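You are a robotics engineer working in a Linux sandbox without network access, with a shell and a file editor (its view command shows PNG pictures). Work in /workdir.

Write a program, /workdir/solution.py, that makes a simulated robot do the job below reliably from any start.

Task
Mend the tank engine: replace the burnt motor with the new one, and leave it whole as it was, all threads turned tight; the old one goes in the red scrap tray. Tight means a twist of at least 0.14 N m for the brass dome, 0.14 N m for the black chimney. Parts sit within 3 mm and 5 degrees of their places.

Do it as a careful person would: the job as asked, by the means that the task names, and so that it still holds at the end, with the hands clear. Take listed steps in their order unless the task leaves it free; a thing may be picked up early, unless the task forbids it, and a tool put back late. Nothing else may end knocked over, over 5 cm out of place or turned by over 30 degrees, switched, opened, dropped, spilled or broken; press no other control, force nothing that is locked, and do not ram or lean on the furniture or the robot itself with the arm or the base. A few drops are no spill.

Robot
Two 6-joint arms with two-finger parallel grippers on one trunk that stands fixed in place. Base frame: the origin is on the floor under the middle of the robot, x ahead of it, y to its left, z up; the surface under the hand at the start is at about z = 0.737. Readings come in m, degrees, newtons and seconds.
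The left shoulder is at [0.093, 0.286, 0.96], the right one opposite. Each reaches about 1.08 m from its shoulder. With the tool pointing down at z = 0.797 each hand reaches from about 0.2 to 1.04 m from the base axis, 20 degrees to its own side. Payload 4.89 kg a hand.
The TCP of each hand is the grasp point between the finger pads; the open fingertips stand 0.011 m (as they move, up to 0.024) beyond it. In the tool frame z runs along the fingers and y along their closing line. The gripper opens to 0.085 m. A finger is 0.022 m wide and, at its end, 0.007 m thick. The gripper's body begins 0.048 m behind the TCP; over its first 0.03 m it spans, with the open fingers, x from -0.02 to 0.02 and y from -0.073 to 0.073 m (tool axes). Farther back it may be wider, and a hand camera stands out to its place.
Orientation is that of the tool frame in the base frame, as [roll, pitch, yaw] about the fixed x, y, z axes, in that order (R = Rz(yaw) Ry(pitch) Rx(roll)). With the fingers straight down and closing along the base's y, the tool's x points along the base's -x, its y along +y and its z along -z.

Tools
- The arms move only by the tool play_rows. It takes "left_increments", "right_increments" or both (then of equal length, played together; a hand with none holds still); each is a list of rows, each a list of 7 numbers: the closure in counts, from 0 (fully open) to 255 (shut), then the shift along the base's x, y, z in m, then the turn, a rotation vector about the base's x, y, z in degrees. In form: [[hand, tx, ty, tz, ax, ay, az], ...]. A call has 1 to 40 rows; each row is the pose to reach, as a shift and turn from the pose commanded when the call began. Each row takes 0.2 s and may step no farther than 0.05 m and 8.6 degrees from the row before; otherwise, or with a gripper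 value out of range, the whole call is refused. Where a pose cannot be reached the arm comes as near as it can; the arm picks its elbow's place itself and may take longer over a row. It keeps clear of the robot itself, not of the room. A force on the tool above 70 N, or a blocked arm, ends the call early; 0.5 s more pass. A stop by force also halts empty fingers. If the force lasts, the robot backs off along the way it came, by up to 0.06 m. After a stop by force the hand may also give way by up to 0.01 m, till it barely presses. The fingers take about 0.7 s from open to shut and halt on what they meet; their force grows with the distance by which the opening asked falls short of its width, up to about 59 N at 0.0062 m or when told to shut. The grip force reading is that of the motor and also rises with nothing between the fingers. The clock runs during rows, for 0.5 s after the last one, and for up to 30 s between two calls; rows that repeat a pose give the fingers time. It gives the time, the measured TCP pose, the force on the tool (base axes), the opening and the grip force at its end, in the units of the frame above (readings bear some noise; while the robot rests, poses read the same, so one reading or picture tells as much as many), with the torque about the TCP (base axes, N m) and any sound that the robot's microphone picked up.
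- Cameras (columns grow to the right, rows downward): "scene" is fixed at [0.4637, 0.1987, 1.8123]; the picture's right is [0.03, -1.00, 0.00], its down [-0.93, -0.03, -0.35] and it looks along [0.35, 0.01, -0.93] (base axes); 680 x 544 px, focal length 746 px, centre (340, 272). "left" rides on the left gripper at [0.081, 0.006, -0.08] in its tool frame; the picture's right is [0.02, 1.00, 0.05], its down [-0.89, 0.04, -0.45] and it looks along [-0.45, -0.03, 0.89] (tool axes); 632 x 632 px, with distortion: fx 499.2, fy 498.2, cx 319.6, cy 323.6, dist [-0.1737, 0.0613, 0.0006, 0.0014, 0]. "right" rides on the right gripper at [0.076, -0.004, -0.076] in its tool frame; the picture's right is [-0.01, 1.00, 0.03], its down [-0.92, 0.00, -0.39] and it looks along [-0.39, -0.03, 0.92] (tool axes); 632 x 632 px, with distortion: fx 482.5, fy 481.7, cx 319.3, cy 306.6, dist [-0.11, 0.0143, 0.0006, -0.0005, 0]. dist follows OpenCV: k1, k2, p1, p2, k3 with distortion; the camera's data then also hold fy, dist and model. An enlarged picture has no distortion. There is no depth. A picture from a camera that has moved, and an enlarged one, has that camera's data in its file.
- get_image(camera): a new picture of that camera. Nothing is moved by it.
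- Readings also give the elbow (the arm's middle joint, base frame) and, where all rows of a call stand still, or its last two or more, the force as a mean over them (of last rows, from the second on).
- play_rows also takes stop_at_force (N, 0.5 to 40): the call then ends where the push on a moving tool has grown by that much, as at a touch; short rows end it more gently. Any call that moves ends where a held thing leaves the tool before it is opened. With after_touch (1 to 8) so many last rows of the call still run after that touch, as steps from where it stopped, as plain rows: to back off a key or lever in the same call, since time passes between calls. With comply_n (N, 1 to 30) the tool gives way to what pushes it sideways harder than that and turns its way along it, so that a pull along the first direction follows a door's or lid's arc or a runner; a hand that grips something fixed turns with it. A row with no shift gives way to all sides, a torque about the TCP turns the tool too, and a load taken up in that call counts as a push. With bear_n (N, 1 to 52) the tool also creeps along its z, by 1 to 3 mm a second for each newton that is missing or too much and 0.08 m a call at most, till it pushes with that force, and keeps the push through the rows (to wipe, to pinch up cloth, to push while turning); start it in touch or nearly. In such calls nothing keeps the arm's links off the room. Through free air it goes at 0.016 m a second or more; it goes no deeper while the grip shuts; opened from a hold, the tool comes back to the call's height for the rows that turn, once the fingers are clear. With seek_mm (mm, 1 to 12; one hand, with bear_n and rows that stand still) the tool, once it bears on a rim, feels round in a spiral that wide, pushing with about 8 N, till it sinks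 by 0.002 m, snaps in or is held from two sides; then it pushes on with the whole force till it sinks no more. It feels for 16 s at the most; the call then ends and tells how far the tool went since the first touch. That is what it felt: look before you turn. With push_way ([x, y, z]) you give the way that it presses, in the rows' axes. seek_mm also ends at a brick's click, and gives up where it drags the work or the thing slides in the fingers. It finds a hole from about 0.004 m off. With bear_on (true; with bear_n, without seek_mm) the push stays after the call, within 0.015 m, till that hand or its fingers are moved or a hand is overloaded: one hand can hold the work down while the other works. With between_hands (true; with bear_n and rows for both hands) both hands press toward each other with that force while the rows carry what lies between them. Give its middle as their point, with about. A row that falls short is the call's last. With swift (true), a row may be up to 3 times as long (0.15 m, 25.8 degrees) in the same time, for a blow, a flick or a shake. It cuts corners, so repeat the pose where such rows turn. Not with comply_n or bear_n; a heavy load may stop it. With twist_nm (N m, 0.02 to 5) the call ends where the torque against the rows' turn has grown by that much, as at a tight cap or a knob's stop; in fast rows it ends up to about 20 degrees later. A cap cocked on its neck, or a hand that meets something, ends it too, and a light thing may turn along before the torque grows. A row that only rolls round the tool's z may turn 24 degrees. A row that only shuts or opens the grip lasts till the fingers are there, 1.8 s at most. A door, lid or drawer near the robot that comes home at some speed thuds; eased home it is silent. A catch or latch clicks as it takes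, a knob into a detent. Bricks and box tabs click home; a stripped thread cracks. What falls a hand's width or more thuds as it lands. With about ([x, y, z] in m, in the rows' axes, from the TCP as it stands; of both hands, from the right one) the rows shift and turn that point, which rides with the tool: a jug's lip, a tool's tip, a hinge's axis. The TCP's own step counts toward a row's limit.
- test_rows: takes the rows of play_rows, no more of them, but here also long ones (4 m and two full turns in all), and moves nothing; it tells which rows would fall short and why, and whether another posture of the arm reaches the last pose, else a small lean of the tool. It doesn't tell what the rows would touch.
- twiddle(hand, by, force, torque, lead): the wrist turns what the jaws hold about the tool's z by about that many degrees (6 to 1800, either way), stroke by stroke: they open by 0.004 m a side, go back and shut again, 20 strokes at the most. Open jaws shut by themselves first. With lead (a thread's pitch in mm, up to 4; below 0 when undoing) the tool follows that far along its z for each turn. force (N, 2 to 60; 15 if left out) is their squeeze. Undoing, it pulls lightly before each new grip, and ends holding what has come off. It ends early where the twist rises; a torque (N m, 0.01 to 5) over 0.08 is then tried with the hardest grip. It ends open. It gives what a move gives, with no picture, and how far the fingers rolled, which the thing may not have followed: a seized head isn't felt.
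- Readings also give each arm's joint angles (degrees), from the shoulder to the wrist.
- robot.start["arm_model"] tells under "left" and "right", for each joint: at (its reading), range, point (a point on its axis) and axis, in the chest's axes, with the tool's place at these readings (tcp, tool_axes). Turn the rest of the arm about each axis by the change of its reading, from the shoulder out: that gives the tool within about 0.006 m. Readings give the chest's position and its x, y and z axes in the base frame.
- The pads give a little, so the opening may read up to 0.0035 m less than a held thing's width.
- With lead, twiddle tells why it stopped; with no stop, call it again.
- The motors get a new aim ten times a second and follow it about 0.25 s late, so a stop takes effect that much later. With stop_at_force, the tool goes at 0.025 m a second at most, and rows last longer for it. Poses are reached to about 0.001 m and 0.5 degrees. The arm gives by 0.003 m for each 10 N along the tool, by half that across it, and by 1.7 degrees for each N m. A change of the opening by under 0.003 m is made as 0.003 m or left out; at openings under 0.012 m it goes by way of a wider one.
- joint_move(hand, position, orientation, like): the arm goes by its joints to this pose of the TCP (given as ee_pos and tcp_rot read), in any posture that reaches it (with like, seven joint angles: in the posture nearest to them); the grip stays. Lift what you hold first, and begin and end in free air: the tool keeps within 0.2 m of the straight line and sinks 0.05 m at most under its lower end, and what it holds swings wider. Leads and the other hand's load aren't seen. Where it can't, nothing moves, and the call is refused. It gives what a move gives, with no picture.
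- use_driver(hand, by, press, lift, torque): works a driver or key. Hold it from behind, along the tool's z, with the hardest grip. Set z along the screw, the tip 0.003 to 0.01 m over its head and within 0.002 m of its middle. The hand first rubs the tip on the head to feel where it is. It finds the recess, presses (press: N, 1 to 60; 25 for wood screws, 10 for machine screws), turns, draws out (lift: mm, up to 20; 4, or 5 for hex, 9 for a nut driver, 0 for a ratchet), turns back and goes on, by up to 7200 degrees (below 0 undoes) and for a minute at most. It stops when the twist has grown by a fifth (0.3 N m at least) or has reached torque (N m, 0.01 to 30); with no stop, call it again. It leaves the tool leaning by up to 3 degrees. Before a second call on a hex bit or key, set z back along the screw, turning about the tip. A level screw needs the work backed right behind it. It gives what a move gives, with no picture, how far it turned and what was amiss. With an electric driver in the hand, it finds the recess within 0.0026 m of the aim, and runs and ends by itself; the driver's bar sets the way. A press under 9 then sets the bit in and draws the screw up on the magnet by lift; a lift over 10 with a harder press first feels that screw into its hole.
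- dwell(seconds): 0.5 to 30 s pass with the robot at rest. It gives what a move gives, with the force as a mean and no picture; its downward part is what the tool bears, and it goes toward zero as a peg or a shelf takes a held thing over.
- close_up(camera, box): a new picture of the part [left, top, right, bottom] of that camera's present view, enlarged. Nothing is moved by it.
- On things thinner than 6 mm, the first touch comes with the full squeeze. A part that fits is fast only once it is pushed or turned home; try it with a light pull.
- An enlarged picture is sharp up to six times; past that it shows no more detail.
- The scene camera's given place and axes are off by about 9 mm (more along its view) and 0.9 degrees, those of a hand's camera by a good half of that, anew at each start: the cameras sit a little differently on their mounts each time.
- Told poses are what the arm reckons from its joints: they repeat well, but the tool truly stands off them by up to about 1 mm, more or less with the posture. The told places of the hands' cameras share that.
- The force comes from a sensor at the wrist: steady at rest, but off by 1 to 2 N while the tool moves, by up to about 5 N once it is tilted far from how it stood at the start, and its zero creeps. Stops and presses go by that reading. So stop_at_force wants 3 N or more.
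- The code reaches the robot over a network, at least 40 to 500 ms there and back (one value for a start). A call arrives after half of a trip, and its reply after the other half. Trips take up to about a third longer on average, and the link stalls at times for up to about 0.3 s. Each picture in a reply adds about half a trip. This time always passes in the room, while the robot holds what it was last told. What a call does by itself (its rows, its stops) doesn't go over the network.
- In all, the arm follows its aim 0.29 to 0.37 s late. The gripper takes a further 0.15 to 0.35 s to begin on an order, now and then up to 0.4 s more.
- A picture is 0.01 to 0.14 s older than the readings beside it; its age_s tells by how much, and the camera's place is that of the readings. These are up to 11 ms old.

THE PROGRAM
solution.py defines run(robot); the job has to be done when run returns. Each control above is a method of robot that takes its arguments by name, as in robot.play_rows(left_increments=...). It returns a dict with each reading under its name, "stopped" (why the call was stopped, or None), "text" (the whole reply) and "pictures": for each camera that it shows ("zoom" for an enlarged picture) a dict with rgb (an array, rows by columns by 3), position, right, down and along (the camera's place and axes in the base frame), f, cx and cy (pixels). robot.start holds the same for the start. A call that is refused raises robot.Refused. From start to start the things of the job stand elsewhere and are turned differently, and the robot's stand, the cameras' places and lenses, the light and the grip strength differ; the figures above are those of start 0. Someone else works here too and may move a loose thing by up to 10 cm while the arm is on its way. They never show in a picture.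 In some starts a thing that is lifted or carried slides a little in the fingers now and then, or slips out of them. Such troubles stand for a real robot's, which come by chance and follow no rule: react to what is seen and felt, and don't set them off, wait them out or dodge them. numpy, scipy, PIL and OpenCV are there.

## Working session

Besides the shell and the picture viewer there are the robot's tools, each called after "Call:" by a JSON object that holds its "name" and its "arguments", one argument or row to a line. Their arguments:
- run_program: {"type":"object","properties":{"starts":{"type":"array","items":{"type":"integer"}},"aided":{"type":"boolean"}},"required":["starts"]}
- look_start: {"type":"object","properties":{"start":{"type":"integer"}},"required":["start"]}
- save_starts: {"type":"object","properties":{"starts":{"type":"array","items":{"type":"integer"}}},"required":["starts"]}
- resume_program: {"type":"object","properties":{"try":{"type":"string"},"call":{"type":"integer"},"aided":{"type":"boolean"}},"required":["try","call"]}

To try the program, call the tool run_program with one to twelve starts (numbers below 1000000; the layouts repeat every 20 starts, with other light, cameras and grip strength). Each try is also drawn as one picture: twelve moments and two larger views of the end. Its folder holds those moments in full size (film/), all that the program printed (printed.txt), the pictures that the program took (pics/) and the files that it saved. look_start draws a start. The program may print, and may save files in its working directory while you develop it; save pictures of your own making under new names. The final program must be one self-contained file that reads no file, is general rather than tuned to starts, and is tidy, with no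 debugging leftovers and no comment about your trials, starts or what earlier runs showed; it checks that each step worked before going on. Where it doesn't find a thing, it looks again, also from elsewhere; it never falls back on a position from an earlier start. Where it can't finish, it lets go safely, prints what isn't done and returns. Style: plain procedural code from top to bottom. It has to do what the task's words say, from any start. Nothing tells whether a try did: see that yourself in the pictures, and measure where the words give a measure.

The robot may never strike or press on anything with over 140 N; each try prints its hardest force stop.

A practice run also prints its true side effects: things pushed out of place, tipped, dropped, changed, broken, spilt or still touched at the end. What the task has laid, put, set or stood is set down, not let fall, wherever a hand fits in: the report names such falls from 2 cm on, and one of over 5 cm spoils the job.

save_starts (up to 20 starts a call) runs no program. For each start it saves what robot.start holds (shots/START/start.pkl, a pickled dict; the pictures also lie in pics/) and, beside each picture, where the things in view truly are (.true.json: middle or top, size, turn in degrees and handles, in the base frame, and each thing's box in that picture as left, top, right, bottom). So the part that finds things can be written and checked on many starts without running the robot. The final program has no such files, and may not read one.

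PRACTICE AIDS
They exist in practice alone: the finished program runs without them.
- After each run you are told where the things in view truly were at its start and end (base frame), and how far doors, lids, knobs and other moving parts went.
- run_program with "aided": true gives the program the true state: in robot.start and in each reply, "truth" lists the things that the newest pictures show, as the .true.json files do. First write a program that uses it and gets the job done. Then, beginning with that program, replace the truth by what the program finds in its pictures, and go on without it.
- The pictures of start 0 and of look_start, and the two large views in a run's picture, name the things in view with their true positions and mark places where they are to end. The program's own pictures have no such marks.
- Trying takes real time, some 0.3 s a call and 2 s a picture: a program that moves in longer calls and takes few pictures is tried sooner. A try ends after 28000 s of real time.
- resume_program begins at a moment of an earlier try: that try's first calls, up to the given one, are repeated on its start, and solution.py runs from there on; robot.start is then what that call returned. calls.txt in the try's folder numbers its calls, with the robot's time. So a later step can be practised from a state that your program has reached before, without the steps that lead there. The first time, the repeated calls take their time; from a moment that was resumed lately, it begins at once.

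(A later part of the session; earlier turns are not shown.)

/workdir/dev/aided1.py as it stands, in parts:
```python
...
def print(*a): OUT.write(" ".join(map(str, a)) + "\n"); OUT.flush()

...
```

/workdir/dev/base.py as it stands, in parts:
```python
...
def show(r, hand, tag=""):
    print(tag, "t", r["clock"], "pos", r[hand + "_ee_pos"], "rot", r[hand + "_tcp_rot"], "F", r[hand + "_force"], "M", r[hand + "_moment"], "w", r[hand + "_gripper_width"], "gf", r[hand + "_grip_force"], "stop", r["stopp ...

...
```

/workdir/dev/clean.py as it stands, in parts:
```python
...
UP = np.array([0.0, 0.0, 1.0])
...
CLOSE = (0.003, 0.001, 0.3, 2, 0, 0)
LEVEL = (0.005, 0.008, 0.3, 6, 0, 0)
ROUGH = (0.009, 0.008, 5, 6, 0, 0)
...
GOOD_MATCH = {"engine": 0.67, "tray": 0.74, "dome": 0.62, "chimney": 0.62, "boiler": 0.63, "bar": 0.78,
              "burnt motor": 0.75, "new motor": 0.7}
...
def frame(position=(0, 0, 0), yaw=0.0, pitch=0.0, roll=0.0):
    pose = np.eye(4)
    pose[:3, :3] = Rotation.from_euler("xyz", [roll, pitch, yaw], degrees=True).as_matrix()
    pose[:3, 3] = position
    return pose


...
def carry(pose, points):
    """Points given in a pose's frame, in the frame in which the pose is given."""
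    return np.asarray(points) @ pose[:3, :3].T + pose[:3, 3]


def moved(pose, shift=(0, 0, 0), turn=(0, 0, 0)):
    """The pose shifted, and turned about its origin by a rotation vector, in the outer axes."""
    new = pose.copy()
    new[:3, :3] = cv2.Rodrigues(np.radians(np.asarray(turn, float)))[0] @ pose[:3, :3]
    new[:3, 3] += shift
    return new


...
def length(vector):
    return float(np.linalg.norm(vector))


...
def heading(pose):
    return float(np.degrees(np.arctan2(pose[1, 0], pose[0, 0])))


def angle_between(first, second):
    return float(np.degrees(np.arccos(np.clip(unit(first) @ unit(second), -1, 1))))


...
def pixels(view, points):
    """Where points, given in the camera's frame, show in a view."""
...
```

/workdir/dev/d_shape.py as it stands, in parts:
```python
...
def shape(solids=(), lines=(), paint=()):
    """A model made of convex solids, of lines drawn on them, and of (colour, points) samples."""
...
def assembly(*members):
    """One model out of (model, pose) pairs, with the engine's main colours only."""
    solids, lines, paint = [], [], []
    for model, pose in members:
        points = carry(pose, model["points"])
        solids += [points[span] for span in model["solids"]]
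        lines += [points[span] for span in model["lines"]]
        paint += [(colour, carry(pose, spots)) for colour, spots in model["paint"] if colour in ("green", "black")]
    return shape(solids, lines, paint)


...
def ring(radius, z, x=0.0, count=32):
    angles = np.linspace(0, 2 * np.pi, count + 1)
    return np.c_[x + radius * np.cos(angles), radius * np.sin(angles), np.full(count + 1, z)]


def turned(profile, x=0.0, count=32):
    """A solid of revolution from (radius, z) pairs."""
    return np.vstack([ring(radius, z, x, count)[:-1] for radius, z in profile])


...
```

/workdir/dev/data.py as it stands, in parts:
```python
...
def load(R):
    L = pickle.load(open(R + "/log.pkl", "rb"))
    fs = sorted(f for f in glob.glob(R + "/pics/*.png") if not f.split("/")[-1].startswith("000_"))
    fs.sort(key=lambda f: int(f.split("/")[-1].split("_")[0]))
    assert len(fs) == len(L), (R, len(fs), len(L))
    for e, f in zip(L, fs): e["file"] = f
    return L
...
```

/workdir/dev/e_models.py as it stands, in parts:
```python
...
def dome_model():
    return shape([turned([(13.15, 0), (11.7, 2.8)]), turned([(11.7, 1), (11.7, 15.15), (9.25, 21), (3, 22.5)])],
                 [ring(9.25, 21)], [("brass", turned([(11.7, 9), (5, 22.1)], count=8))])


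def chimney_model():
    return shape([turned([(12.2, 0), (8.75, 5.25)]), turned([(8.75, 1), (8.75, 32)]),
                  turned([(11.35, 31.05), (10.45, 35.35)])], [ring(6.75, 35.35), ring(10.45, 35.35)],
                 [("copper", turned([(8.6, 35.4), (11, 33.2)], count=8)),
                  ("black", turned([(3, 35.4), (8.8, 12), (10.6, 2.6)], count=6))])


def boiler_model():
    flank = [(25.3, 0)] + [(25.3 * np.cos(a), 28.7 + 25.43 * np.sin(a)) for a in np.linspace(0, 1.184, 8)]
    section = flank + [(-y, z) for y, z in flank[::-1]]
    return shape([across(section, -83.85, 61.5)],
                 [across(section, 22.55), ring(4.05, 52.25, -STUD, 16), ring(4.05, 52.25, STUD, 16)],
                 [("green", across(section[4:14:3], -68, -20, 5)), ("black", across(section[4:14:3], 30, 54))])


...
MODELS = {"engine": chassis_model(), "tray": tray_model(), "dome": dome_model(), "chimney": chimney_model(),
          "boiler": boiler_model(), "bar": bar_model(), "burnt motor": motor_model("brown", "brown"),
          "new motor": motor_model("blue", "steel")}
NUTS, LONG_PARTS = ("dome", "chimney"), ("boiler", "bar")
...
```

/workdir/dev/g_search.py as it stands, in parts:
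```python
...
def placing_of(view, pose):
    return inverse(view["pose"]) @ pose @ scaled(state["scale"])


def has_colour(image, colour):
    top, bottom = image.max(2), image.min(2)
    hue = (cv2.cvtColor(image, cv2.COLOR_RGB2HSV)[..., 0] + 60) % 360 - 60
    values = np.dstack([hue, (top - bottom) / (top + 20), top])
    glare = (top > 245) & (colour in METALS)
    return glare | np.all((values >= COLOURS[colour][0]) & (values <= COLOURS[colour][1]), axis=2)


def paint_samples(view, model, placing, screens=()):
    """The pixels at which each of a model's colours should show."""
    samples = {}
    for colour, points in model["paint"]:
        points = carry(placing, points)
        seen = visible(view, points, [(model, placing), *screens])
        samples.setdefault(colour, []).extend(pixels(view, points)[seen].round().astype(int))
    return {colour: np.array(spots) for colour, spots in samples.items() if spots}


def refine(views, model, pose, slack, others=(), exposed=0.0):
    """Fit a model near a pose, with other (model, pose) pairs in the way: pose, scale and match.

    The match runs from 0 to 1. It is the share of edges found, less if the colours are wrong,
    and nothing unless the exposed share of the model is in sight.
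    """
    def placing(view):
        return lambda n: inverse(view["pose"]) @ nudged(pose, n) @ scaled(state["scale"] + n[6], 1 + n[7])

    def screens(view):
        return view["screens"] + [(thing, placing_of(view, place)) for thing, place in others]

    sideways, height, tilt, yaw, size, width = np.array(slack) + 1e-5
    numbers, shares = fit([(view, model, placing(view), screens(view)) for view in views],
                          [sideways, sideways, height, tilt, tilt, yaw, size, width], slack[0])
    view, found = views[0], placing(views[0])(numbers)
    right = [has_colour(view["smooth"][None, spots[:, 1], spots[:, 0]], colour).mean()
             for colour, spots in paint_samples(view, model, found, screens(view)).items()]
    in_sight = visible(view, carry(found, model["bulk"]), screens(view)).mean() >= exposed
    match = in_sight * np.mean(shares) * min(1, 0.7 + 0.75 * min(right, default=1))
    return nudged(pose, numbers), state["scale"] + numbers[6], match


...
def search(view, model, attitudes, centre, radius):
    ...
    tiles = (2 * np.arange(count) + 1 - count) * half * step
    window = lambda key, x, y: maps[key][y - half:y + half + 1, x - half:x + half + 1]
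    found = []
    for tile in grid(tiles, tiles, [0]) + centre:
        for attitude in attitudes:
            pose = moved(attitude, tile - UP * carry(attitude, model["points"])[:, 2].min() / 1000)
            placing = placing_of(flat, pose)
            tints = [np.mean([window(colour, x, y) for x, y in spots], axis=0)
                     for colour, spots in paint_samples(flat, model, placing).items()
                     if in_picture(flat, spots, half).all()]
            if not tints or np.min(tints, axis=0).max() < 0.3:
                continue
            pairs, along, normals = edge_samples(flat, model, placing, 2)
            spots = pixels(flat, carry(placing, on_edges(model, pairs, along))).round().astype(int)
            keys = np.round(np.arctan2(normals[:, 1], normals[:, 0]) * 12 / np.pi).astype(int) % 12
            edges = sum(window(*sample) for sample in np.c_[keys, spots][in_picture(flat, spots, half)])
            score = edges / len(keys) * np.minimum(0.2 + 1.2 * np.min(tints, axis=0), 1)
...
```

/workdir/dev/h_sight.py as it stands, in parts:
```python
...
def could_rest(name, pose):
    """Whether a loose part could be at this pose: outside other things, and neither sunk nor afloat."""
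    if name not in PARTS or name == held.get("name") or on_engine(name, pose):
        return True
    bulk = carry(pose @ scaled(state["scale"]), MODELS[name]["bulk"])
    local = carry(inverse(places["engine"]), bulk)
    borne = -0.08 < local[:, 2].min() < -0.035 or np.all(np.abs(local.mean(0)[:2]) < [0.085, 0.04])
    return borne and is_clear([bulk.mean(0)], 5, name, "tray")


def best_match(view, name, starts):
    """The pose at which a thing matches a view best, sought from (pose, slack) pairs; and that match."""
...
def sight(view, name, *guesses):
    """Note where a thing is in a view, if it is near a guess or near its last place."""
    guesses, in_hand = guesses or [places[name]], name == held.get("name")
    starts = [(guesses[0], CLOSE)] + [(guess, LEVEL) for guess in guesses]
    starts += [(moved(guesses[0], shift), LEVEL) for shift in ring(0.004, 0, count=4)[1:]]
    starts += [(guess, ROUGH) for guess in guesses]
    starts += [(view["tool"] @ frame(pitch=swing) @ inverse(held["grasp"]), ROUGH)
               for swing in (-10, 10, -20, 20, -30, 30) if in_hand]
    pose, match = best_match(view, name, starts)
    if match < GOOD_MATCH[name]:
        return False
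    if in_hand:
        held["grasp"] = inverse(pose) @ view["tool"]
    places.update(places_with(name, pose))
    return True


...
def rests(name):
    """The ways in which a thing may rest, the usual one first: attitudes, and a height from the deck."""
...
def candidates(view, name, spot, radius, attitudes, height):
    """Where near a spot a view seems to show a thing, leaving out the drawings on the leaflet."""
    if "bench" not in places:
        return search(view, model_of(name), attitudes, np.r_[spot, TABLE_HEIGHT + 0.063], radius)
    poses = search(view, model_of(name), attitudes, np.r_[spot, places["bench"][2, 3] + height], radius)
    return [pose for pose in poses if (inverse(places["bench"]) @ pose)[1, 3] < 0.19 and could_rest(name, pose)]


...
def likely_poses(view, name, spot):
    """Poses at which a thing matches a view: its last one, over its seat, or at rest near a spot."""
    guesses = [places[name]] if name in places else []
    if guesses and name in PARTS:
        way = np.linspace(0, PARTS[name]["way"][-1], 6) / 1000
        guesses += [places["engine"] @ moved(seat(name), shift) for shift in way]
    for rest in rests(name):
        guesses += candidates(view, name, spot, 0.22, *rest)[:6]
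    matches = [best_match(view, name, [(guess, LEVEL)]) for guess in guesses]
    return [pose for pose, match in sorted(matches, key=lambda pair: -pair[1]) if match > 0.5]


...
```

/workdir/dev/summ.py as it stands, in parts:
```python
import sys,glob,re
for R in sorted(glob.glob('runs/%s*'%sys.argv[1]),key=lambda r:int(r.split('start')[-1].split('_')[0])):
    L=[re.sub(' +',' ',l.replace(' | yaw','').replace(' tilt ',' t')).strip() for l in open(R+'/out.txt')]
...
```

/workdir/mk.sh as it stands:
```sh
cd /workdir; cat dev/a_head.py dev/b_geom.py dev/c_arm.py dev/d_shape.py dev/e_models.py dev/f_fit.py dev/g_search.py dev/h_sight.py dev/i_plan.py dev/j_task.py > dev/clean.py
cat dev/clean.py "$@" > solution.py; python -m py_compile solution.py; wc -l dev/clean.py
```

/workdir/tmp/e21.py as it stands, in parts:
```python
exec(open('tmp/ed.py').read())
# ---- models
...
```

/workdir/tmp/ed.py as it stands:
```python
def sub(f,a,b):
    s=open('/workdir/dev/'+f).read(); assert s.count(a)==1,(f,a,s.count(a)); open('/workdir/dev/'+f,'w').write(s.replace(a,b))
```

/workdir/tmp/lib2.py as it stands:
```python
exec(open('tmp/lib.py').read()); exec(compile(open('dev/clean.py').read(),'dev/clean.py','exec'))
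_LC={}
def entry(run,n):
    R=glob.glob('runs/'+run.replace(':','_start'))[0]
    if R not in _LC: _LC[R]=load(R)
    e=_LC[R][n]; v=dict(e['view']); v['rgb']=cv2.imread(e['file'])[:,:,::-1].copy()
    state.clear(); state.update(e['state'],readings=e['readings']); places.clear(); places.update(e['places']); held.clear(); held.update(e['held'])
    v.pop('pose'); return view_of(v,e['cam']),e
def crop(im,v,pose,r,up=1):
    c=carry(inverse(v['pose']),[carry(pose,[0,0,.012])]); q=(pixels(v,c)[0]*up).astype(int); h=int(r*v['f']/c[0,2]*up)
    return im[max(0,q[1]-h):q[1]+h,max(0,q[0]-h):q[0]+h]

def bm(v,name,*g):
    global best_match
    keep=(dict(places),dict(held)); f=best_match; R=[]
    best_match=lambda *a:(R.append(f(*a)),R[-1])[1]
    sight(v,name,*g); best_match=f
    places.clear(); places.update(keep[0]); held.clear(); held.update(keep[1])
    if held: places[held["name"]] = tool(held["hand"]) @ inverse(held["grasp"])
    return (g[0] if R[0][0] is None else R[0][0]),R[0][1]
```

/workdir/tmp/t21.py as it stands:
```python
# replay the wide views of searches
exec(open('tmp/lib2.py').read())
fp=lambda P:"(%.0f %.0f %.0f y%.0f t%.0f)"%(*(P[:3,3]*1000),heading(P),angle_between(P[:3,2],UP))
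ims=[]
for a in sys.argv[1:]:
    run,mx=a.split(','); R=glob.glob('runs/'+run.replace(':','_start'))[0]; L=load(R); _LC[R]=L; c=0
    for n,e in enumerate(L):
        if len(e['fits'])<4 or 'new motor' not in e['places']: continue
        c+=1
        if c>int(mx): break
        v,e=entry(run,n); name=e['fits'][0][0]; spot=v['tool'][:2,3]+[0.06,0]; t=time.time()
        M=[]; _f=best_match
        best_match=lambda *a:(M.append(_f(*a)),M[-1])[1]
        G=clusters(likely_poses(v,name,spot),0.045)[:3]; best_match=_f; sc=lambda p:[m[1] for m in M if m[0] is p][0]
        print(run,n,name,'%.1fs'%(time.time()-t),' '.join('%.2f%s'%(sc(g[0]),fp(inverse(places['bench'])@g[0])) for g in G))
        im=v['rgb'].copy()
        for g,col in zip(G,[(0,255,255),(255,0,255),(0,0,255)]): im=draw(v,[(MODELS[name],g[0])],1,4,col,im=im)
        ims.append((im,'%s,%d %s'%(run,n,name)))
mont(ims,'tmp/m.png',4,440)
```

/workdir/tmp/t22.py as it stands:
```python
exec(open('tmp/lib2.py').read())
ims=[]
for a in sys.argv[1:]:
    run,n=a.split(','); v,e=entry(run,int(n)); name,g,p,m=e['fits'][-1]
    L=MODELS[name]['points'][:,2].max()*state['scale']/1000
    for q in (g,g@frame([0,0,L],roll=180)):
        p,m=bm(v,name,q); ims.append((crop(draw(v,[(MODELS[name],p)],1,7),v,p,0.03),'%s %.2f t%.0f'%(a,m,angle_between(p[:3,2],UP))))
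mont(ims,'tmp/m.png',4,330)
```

View /workdir/tmp/m.png

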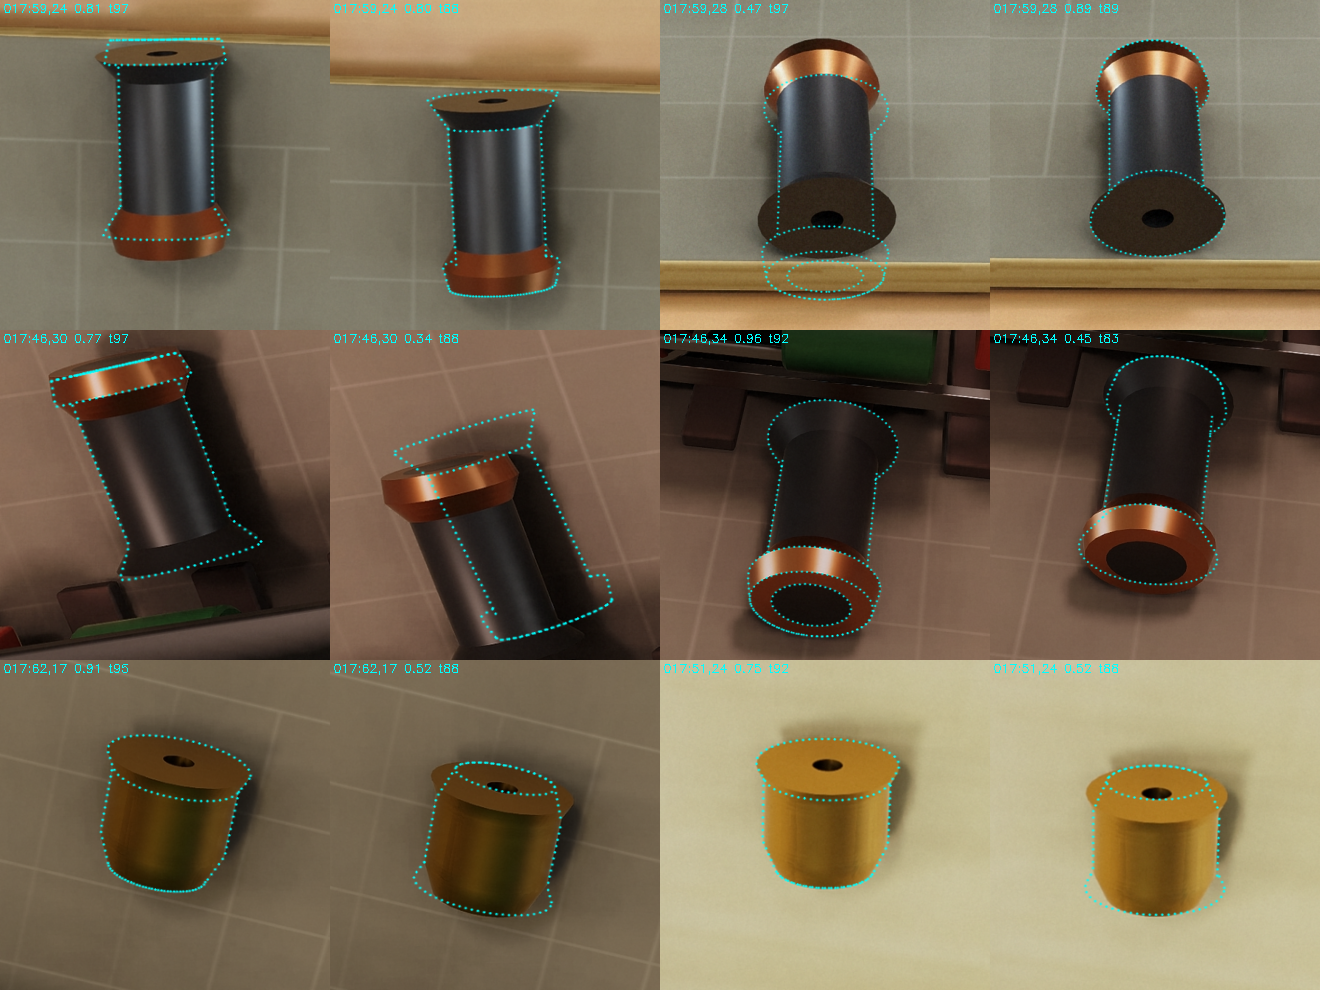

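```bash
cd /workdir && cat > tmp/e22.py <<'E'
exec(open('tmp/ed.py').read())
sub('e_models.py','''[ring(9.25, 21)], [("brass"''','''[ring(9.25, 21), ring(2.6, 0)], [("brass"''')
sub('e_models.py','''                  turned([(11.35, 31.05), (10.45, 35.35)])], [ring(6.75, 35.35), ring(10.45, 35.35)],
''','''                  turned([(8.75, 28.2), (11.35, 31.05), (10.45, 35.35)])],
                 [ring(6.75, 35.35), ring(10.45, 35.35), ring(8.75, 28.2), ring(2.6, 0)],
''')
sub('h_sight.py','''    starts = [(guesses[0], CLOSE)]''','''    if name in NUTS and not in_hand:
        flip = frame(UP * MODELS[name]["points"][:, 2].max() / 1000, roll=180)
        guesses = [*guesses, *(guess @ flip for guess in guesses if guess[2, 2] < 0.5)]
    starts = [(guesses[0], CLOSE)]''')
sub('h_sight.py','np.all(np.abs(local.mean(0)[:2]) < [0.085, 0.04])','np.all(np.abs(local.mean(0)[:2] + [0.01, 0]) < [0.075, 0.03])')
E
python tmp/e22.py; sh mk.sh; sed -i 's/^mont(ims/print([l for _,l in ims]); mont(ims/' tmp/t22.py; python tmp/t22.py 017:59,24 017:59,28 017:46,30 017:46,34 017:62,17 017:51,24;  python tmp/t21.py 017:59,3 017:51,2 017:56,2 017:46,3 017:57,2
```

```text
1370 dev/clean.py
['017:59,24 0.75 t92', '017:59,24 0.77 t92', '017:59,28 0.82 t92', '017:59,28 0.82 t91', '017:46,30 0.67 t97', '017:46,30 0.67 t97', '017:46,34 0.84 t92', '017:46,34 0.84 t92', '017:62,17 0.92 t95', '017:62,17 0.92 t95', '017:51,24 0.93 t95', '017:51,24 0.93 t95']
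017:59 22 chimney 4.4s 0.72(46 -121 -41 y-87 t92)
017:59 29 chimney 4.1s 0.80(46 -120 -42 y-85 t92) 0.58(-201 -4 -44 y-140 t92)
017:59 36 chimney 4.4s 0.68(45 -121 -44 y-87 t92) 0.58(41 -60 -40 y94 t92) 0.55(130 -3 -43 y4 t92)
017:51 16 dome 2.5s 0.62(-56 -205 -45 y-82 t92)
017:51 20 dome 2.3s 
017:56 16 dome 2.5s 
017:56 20 dome 2.0s 
017:46 22 chimney 3.9s 0.77(43 -38 -41 y91 t92) 0.61(-4 -58 -45 y177 t92)
017:46 29 chimney 4.1s 0.91(46 -37 -41 y91 t92)
017:46 37 boiler 5.9s 0.68(15 113 -0 y-180 t180) 0.64(3 1 11 y1 t0)
017:57 16 dome 3.0s 0.88(-44 1 55 y-90 t0) 0.65(-252 186 -41 y17 t92)
017:57 35 boiler 7.8s 0.80(40 -213 -38 y11 t90) 0.51(-1 1 41 y-0 t0)
```

View /workdir/tmp/m.png

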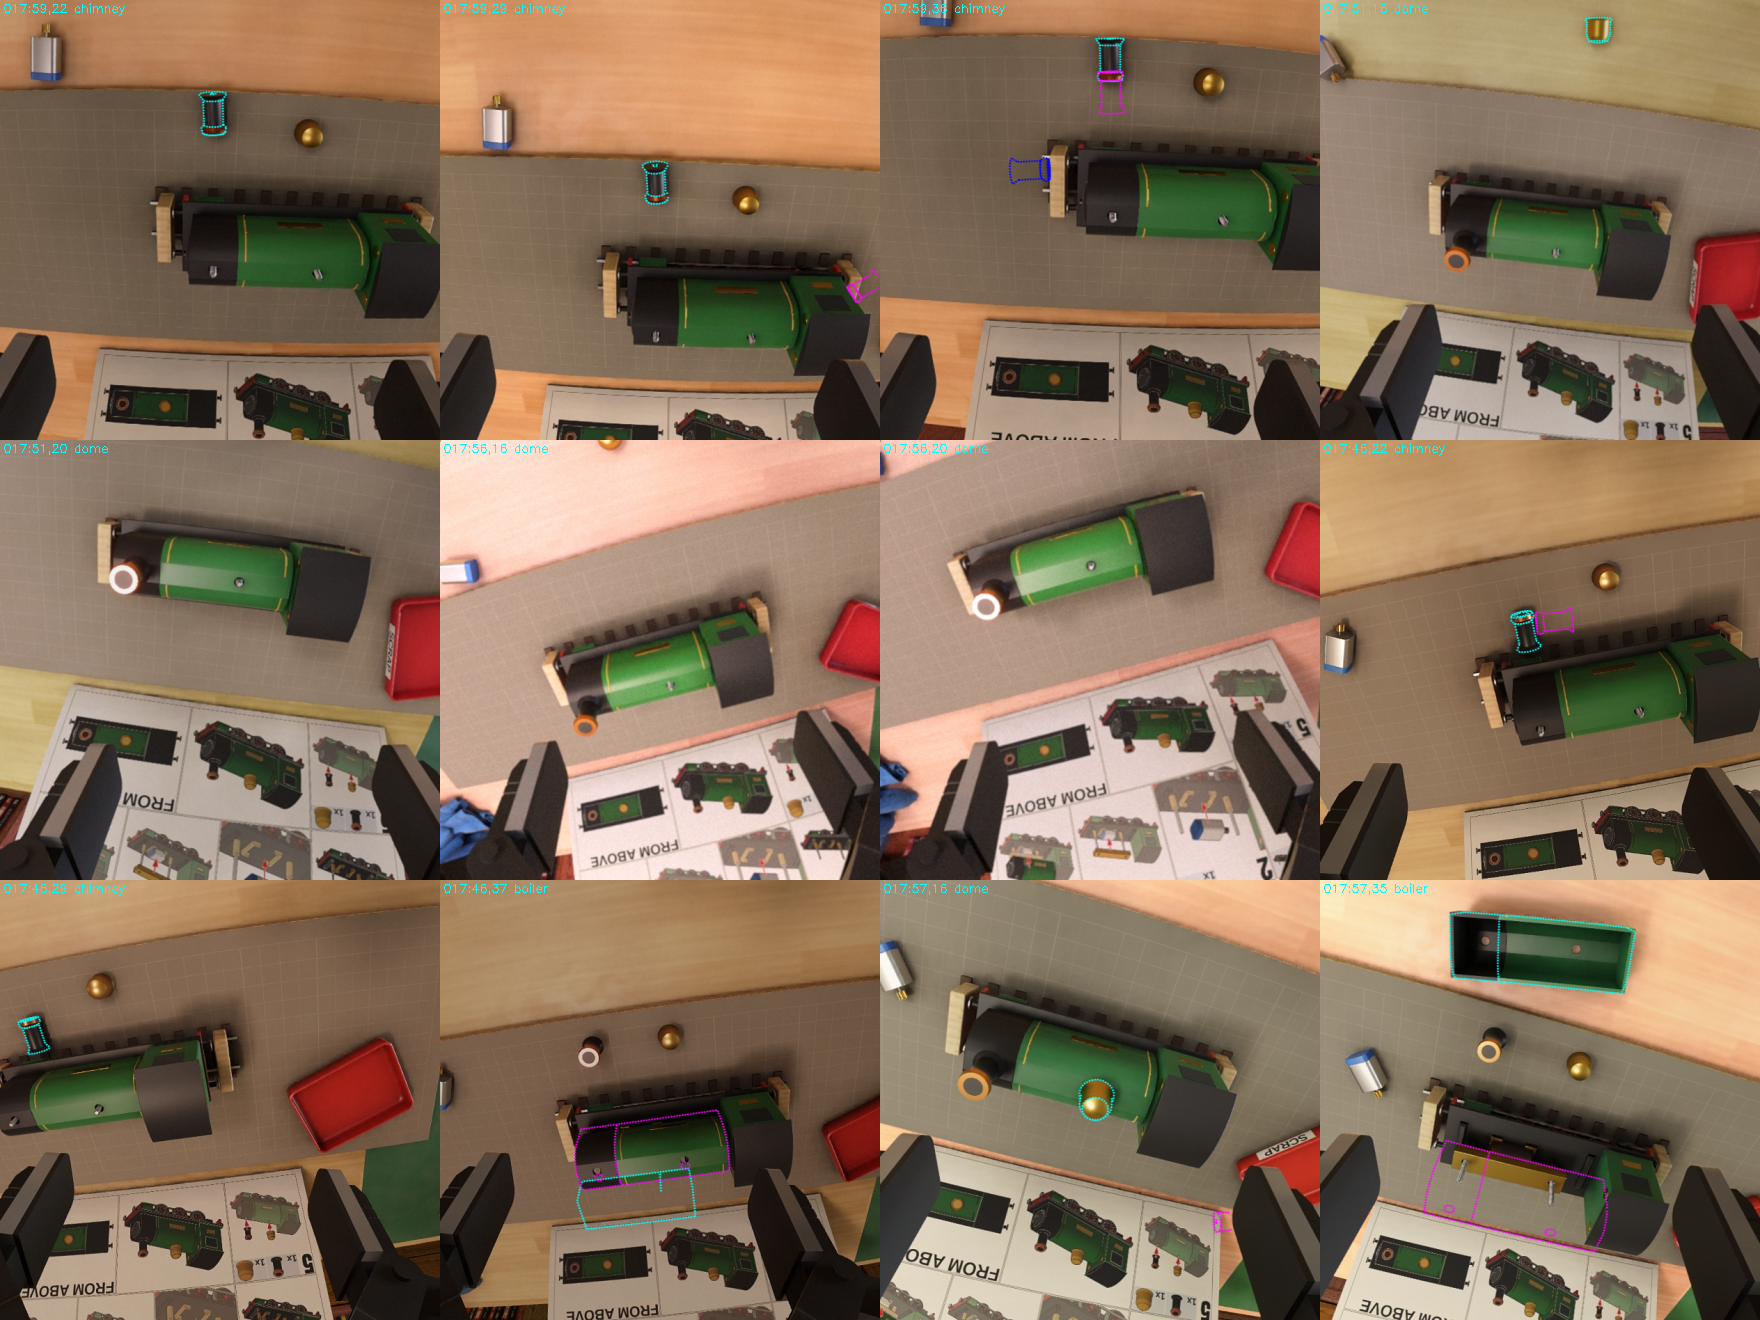

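```bash
cd /workdir && cat > tmp/t23.py <<'E'
exec(open('tmp/lib2.py').read())
V=[]
for a in '017:59,24 017:59,28 017:46,30 017:46,34'.split():
    run,n=a.split(','); v,e=entry(run,int(n)); name,g,p,m=e['fits'][-1]; V.append((run,int(n),bm(v,name,g)[0]))
paint=MODELS['chimney']['paint']
for z,r,line in [(26,8.75,1),(27,8.75,1),(27.6,8.75,1),(28.2,8.75,1),(29,8.75,1),(30,8.75,1),(27,8.75,0),(28.2,8.75,0),(29.5,8.75,0),(31,8.75,0)]:
    MODELS['chimney']=shape([turned([(12.2, 0), (8.75, 5.25)]), turned([(8.75, 1), (8.75, 32)]), turned([(r, z), (11.35, 31.05), (10.45, 35.35)])],
                 [ring(6.75, 35.35), ring(10.45, 35.35), ring(2.6, 0)]+[ring(r, z)]*line,paint)
    o=[]
    for run,n,p in V:
        v,e=entry(run,n); q,m=best_match(v,'chimney',[(p,LEVEL),(p,ROUGH)]); o.append('%.2f t%.0f'%(m,angle_between(q[:3,2],UP)))
    print(z,r,line,o)
E
python tmp/t23.py; python tmp/t22.py 017:59,24 017:59,28 017:46,30 017:46,34 >/dev/null
```

```text
26 8.75 1 ['0.65 t92', '0.82 t92', '0.73 t97', '0.82 t92']
27 8.75 1 ['0.58 t92', '0.84 t92', '0.73 t97', '0.97 t92']
27.6 8.75 1 ['0.80 t97', '0.91 t92', '0.78 t97', '0.85 t92']
28.2 8.75 1 ['0.75 t92', '0.84 t92', '0.69 t97', '0.84 t92']
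29 8.75 1 ['0.70 t96', '0.85 t92', '0.66 t97', '0.95 t92']
30 8.75 1 ['0.68 t97', '0.69 t92', '0.72 t95', '0.97 t92']
27 8.75 0 ['0.74 t97', '0.90 t92', '0.75 t97', '0.96 t92']
28.2 8.75 0 ['0.80 t92', '0.90 t92', '0.75 t97', '0.90 t92']
29.5 8.75 0 ['0.75 t97', '0.90 t92', '0.72 t97', '0.96 t92']
31 8.75 0 ['0.80 t96', '0.90 t92', '0.78 t97', '0.96 t92']
```

View /workdir/tmp/m.png

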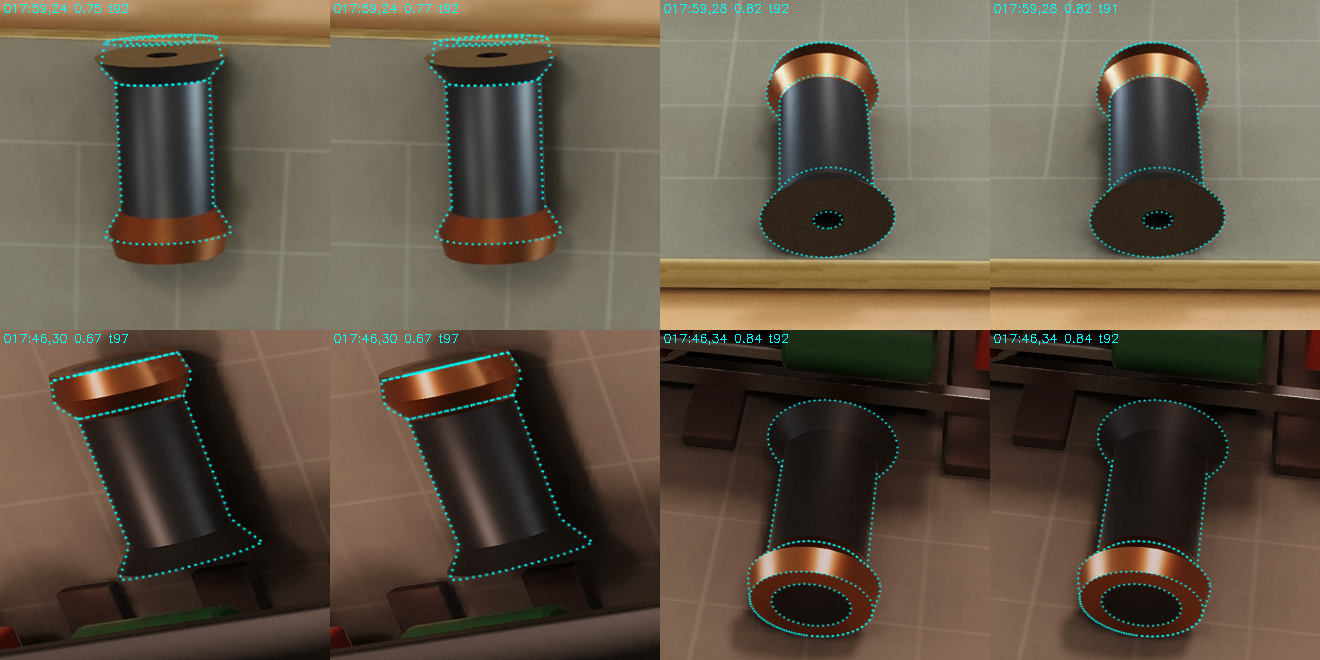

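```bash
cd /workdir && cat > tmp/e23.py <<'E'
exec(open('tmp/ed.py').read())
s=open('dev/e_models.py').read(); i=s.index('def chimney_model'); j=s.index('def boiler_model')
s=s[:i]+'''def chimney_model():
    return shape([turned([(12.2, 0), (8.75, 5.25)]), turned([(8.75, 1), (8.75, 32)]),
                  turned([(8.75, 27.8), (11.35, 31.05), (10.45, 35.35)])],
                 [ring(6.75, 35.35), ring(10.45, 35.35), ring(2.6, 0)],
                 [("copper", turned([(8.6, 35.4), (11, 33.2)], count=8)),
                  ("black", turned([(3, 35.4), (8.8, 16)], count=6)), ("black", turned([(11, 2)], count=16))])


'''+s[j:]
open('dev/e_models.py','w').write(s)
sub('d_shape.py','''    solids, lines, paint = [], [], []
''','''    solids, lines, paint = [], [], {}
''')
sub('d_shape.py','''        paint += [(colour, carry(pose, spots)) for colour, spots in model["paint"] if colour in ("green", "black")]
    return shape(solids, lines, paint)
''','''        for colour, spots in model["paint"]:
            paint.setdefault(colour, []).extend(carry(pose, spots))
    return shape(solids, lines, [(colour, paint[colour]) for colour in ("green", "black") if colour in paint])
''')
sub('g_search.py','''    """The pixels at which each of a model's colours should show."""
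    samples = {}
''','''    """The pixels at which a model's patches of colour should show, as (colour, pixels) pairs."""
    samples = []
''')
sub('g_search.py','''        samples.setdefault(colour, []).extend(pixels(view, points)[seen].round().astype(int))
    return {colour: np.array(spots) for colour, spots in samples.items() if spots}
''','''        if seen.any():
            samples.append((colour, pixels(view, points[seen]).round().astype(int)))
    return samples
''')
sub('g_search.py','screens(view)).items()]','screens(view))]')
sub('g_search.py','paint_samples(flat, model, placing).items()','paint_samples(flat, model, placing)')
sub('h_sight.py','''        flip = frame(UP * MODELS[name]["points"][:, 2].max() / 1000, roll=180)
        guesses = [*guesses, *(guess @ flip for guess in guesses if guess[2, 2] < 0.5)]
''','''        top = frame(UP * MODELS[name]["points"][:, 2].max() / 1000)
        guesses = [*guesses, *(moved(guess @ top, turn=180 * UP) for guess in guesses if abs(guess[2, 2]) < 0.5)]
''')
sub('h_sight.py','''    for rest in rests(name):
        guesses += candidates(view, name, spot, 0.22, *rest)[:6]
    matches = [best_match(view, name, [(guess, LEVEL)]) for guess in guesses]
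''','''    starts = [(guess, slack) for guess in guesses for slack in (LEVEL, ROUGH)]
    for rest in rests(name):
        starts += [(guess, LEVEL) for guess in candidates(view, name, spot, 0.22, *rest)[:6]]
    matches = [best_match(view, name, [start]) for start in starts]
''')
E
python tmp/e23.py; sh mk.sh;  python tmp/t22.py 017:59,24 017:59,28 017:46,30 017:46,34 017:62,17 017:51,24;  python tmp/t21.py 017:59,3 017:46,3 017:57,2
cat > tmp/t24.py <<'E'
# replay all single sightings and compare with the logged result
exec(open('tmp/lib2.py').read())
import collections
from multiprocessing import Pool
def one(R):
    run=R[5:].replace('_start',':'); L=load(R); _LC[R]=L; S=[]
    for n,e in enumerate(L):
        if len(e['fits']) not in (1,2) or 'bench' not in e['places']: continue
        for name,g,p,m in e['fits']:
            if p is None or m<GOOD_MATCH[name] or (len(sys.argv)>2 and name not in sys.argv[2:]): continue
            v,e=entry(run,n); q,k=bm(v,name,g); S.append((name,round(k,2),round(m,2),round(1000*length((q-p)[:3,3]),1),'%s,%d'%(run,n)))
    return S
with Pool(2) as P: S=sum(P.map(one,sorted(glob.glob('runs/%s*'%sys.argv[1])),1),[])
for name in MODELS:
    x=sorted(s[1:] for s in S if s[0]==name)
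    if x: print(name,len(x),'lowest',x[:3],'| moved most',sorted(x,key=lambda y:-y[2])[:2])
E
time python tmp/t24.py 016
```

```text
1373 dev/clean.py
['017:59,24 0.84 t92', '017:59,24 0.79 t88', '017:59,28 0.67 t96', '017:59,28 0.90 t92', '017:46,30 0.61 t97', '017:46,30 0.74 t97', '017:46,34 0.90 t92', '017:46,34 0.90 t92', '017:62,17 0.92 t95', '017:62,17 0.91 t95', '017:51,24 0.93 t95', '017:51,24 0.62 t94']
017:59 22 chimney 4.5s 0.73(45 -89 -49 y92 t92)
017:59 29 chimney 4.3s 0.76(46 -120 -42 y-85 t92) 0.52(-196 -10 -46 y-141 t92)
017:59 36 chimney 4.4s 0.73(45 -121 -43 y-87 t92) 0.62(41 -60 -42 y94 t92)
017:46 22 chimney 3.7s 0.56(-5 -58 -43 y177 t92) 0.54(38 -43 -44 y100 t92)
017:46 29 chimney 3.8s 0.91(44 -38 -38 y92 t92)
017:46 37 boiler 5.2s 0.68(15 113 -0 y-180 t180) 0.67(4 3 11 y0 t2)
017:57 16 dome 2.8s 0.92(-44 1 55 y-90 t0) 0.65(-252 186 -41 y17 t92)
017:57 35 boiler 7.4s 0.80(40 -213 -38 y11 t90) 0.51(-1 1 41 y-0 t0)
engine 234 lowest [(0.78, 0.78, 0.0, '016:66,66'), (0.78, 0.78, 0.0, '016:67,52'), (0.78, 0.78, 0.0, '016:75,54')] | moved most [(0.95, 0.92, 0.2, '016:49,46'), (0.93, 0.92, 0.1, '016:53,46')]
tray 11 lowest [(0.92, 0.92, 0.0, '016:64,32'), (0.93, 0.93, 0.0, '016:65,38'), (0.93, 0.93, 0.0, '016:66,32')] | moved most [(0.92, 0.92, 0.0, '016:64,32'), (0.93, 0.93, 0.0, '016:65,38')]
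dome 62 lowest [(0.92, 0.92, 0.0, '016:61,55'), (0.93, 0.93, 0.0, '016:50,61'), (0.93, 0.93, 0.0, '016:50,63')] | moved most [(0.92, 0.92, 0.0, '016:61,55'), (0.93, 0.93, 0.0, '016:50,61')]
chimney 57 lowest [(0.86, 0.86, 0.0, '016:75,66'), (0.89, 0.89, 0.0, '016:61,66'), (0.91, 0.91, 0.0, '016:65,70')] | moved most [(0.93, 0.95, 0.3, '016:50,72'), (0.93, 0.94, 0.1, '016:50,70')]
boiler 62 lowest [(0.65, 0.65, 0.0, '016:66,51'), (0.66, 0.66, 0.0, '016:66,27'), (0.73, 0.73, 0.0, '016:75,45')] | moved most [(0.82, 0.82, 0.6, '016:50,55'), (0.88, 0.88, 0.2, '016:75,51')]
bar 59 lowest [(0.83, 0.83, 0.0, '016:50,46'), (0.88, 0.88, 0.0, '016:63,49'), (0.9, 0.9, 0.0, '016:60,43')] | moved most [(0.94, 0.91, 0.2, '016:67,43'), (0.97, 0.98, 0.1, '016:49,29')]
burnt motor 46 lowest [(0.61, 0.88, 0.0, '016:62,63'), (0.62, 0.88, 0.0, '016:62,43'), (0.62, 0.89, 0.0, '016:62,53')] | moved most [(0.61, 0.88, 0.0, '016:62,63'), (0.62, 0.88, 0.0, '016:62,43')]
new motor 48 lowest [(0.57, 0.83, 12.9, '016:49,13'), (0.73, 0.81, 10.7, '016:75,13'), (0.74, 0.87, 13.7, '016:66,13')] | moved most [(0.9, 0.92, 14.9, '016:63,13'), (0.74, 0.87, 13.7, '016:66,13')]
real	1m29.063s
user	2m48.167s
sys	0m0.552s
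```

```bash
cd /workdir && sh mk.sh && cat > tmp/t25.py <<'E'
exec(open('tmp/lib2.py').read())
for a in sys.argv[1:]:
    run,n=a.split(','); v,e=entry(run,int(n)); name,g,p,m=e['fits'][-1]
    top=frame(UP*MODELS[name]['points'][:,2].max()/1000) if name in NUTS else np.eye(4)
    for q0 in (p,moved(p@top,turn=180*UP)):
        q,k=best_match(v,name,[(q0,LEVEL),(q0,ROUGH)]); o=[]
        if q is None: continue
        for c,s in paint_samples(v,MODELS[name],placing_of(v,q)):
            px=v['smooth'][None,s[:,1],s[:,0]]; o.append('%s n%d %.2f %s'%(c,len(s),has_colour(px,c).mean(),np.median(px[0],0).round()))
        print(a,name,'%.2f y%.0f'%(k,heading(q)),o)
E
python tmp/t25.py 017:59,24 017:59,28 017:46,30 017:46,34 016:62,63 016:49,13 016:75,13 016:66,13 016:63,13
```

```text
1373 dev/clean.py
017:59,24 chimney 0.63 y-2 ['copper n13 0.85 [129. 111.  68.]', 'black n9 0.78 [147. 125.  78.]', 'black n9 0.11 [102.  47.  25.]']
017:59,24 chimney 0.85 y175 ['copper n5 1.00 [97. 73. 56.]', 'black n3 1.00 [52. 57. 61.]', 'black n9 1.00 [36. 35. 34.]']
017:59,28 chimney 0.42 y-5 ['copper n13 0.77 [138. 107.  59.]', 'black n9 0.33 [140. 107.  57.]', 'black n11 1.00 [86. 73. 63.]']
017:59,28 chimney 0.44 y-176 ['copper n3 0.00 [81. 78. 80.]', 'black n3 1.00 [65. 64. 64.]', 'black n5 1.00 [47. 48. 51.]']
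017:46,30 chimney 0.77 y27 ['copper n12 1.00 [94. 51. 29.]', 'black n10 0.40 [87. 56. 40.]', 'black n9 1.00 [29. 22. 17.]']
017:46,30 chimney 0.32 y-159 ['copper n4 0.00 [27. 21. 18.]', 'black n4 1.00 [66. 56. 51.]', 'black n8 0.12 [77. 32. 15.]']
017:46,34 chimney 0.90 y69 ['copper n13 0.92 [84. 33. 14.]', 'black n9 1.00 [22. 15. 12.]', 'black n11 1.00 [29. 22. 20.]']
017:46,34 chimney 0.39 y-111 ['copper n4 0.00 [32. 26. 22.]', 'black n3 1.00 [33. 26. 24.]', 'black n6 0.17 [57. 25. 15.]']
016:62,63 burnt motor 0.61 y-101 ['brown n3 0.00 [200. 193. 181.]', 'brown n13 0.92 [88. 67. 52.]']
016:62,63 burnt motor 0.82 y79 ['brown n4 1.00 [85. 64. 48.]', 'brown n12 0.75 [88. 67. 50.]']
016:49,13 new motor 0.83 y4 ['blue n4 1.00 [ 88. 114. 162.]', 'steel n16 1.00 [238. 229. 220.]']
016:49,13 new motor 0.48 y-176 ['blue n4 0.00 [243. 235. 226.]', 'steel n16 1.00 [222. 211. 203.]']
016:75,13 new motor 0.82 y31 ['blue n4 0.75 [ 83. 116. 157.]', 'steel n16 1.00 [220. 220. 205.]']
016:75,13 new motor 0.48 y-149 ['blue n4 0.00 [223. 224. 209.]', 'steel n16 1.00 [206. 205. 190.]']
016:66,13 new motor 0.86 y-12 ['blue n4 0.75 [ 79. 106. 150.]', 'steel n16 1.00 [216. 213. 213.]']
016:66,13 new motor 0.53 y168 ['blue n4 0.00 [216. 213. 213.]', 'steel n16 1.00 [201. 195. 193.]']
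016:63,13 new motor 0.90 y80 ['blue n4 1.00 [ 86. 113. 173.]', 'steel n16 1.00 [221. 195. 190.]']
016:63,13 new motor 0.46 y-101 ['blue n4 0.00 [231. 207. 204.]', 'steel n16 1.00 [173. 152. 173.]']
```

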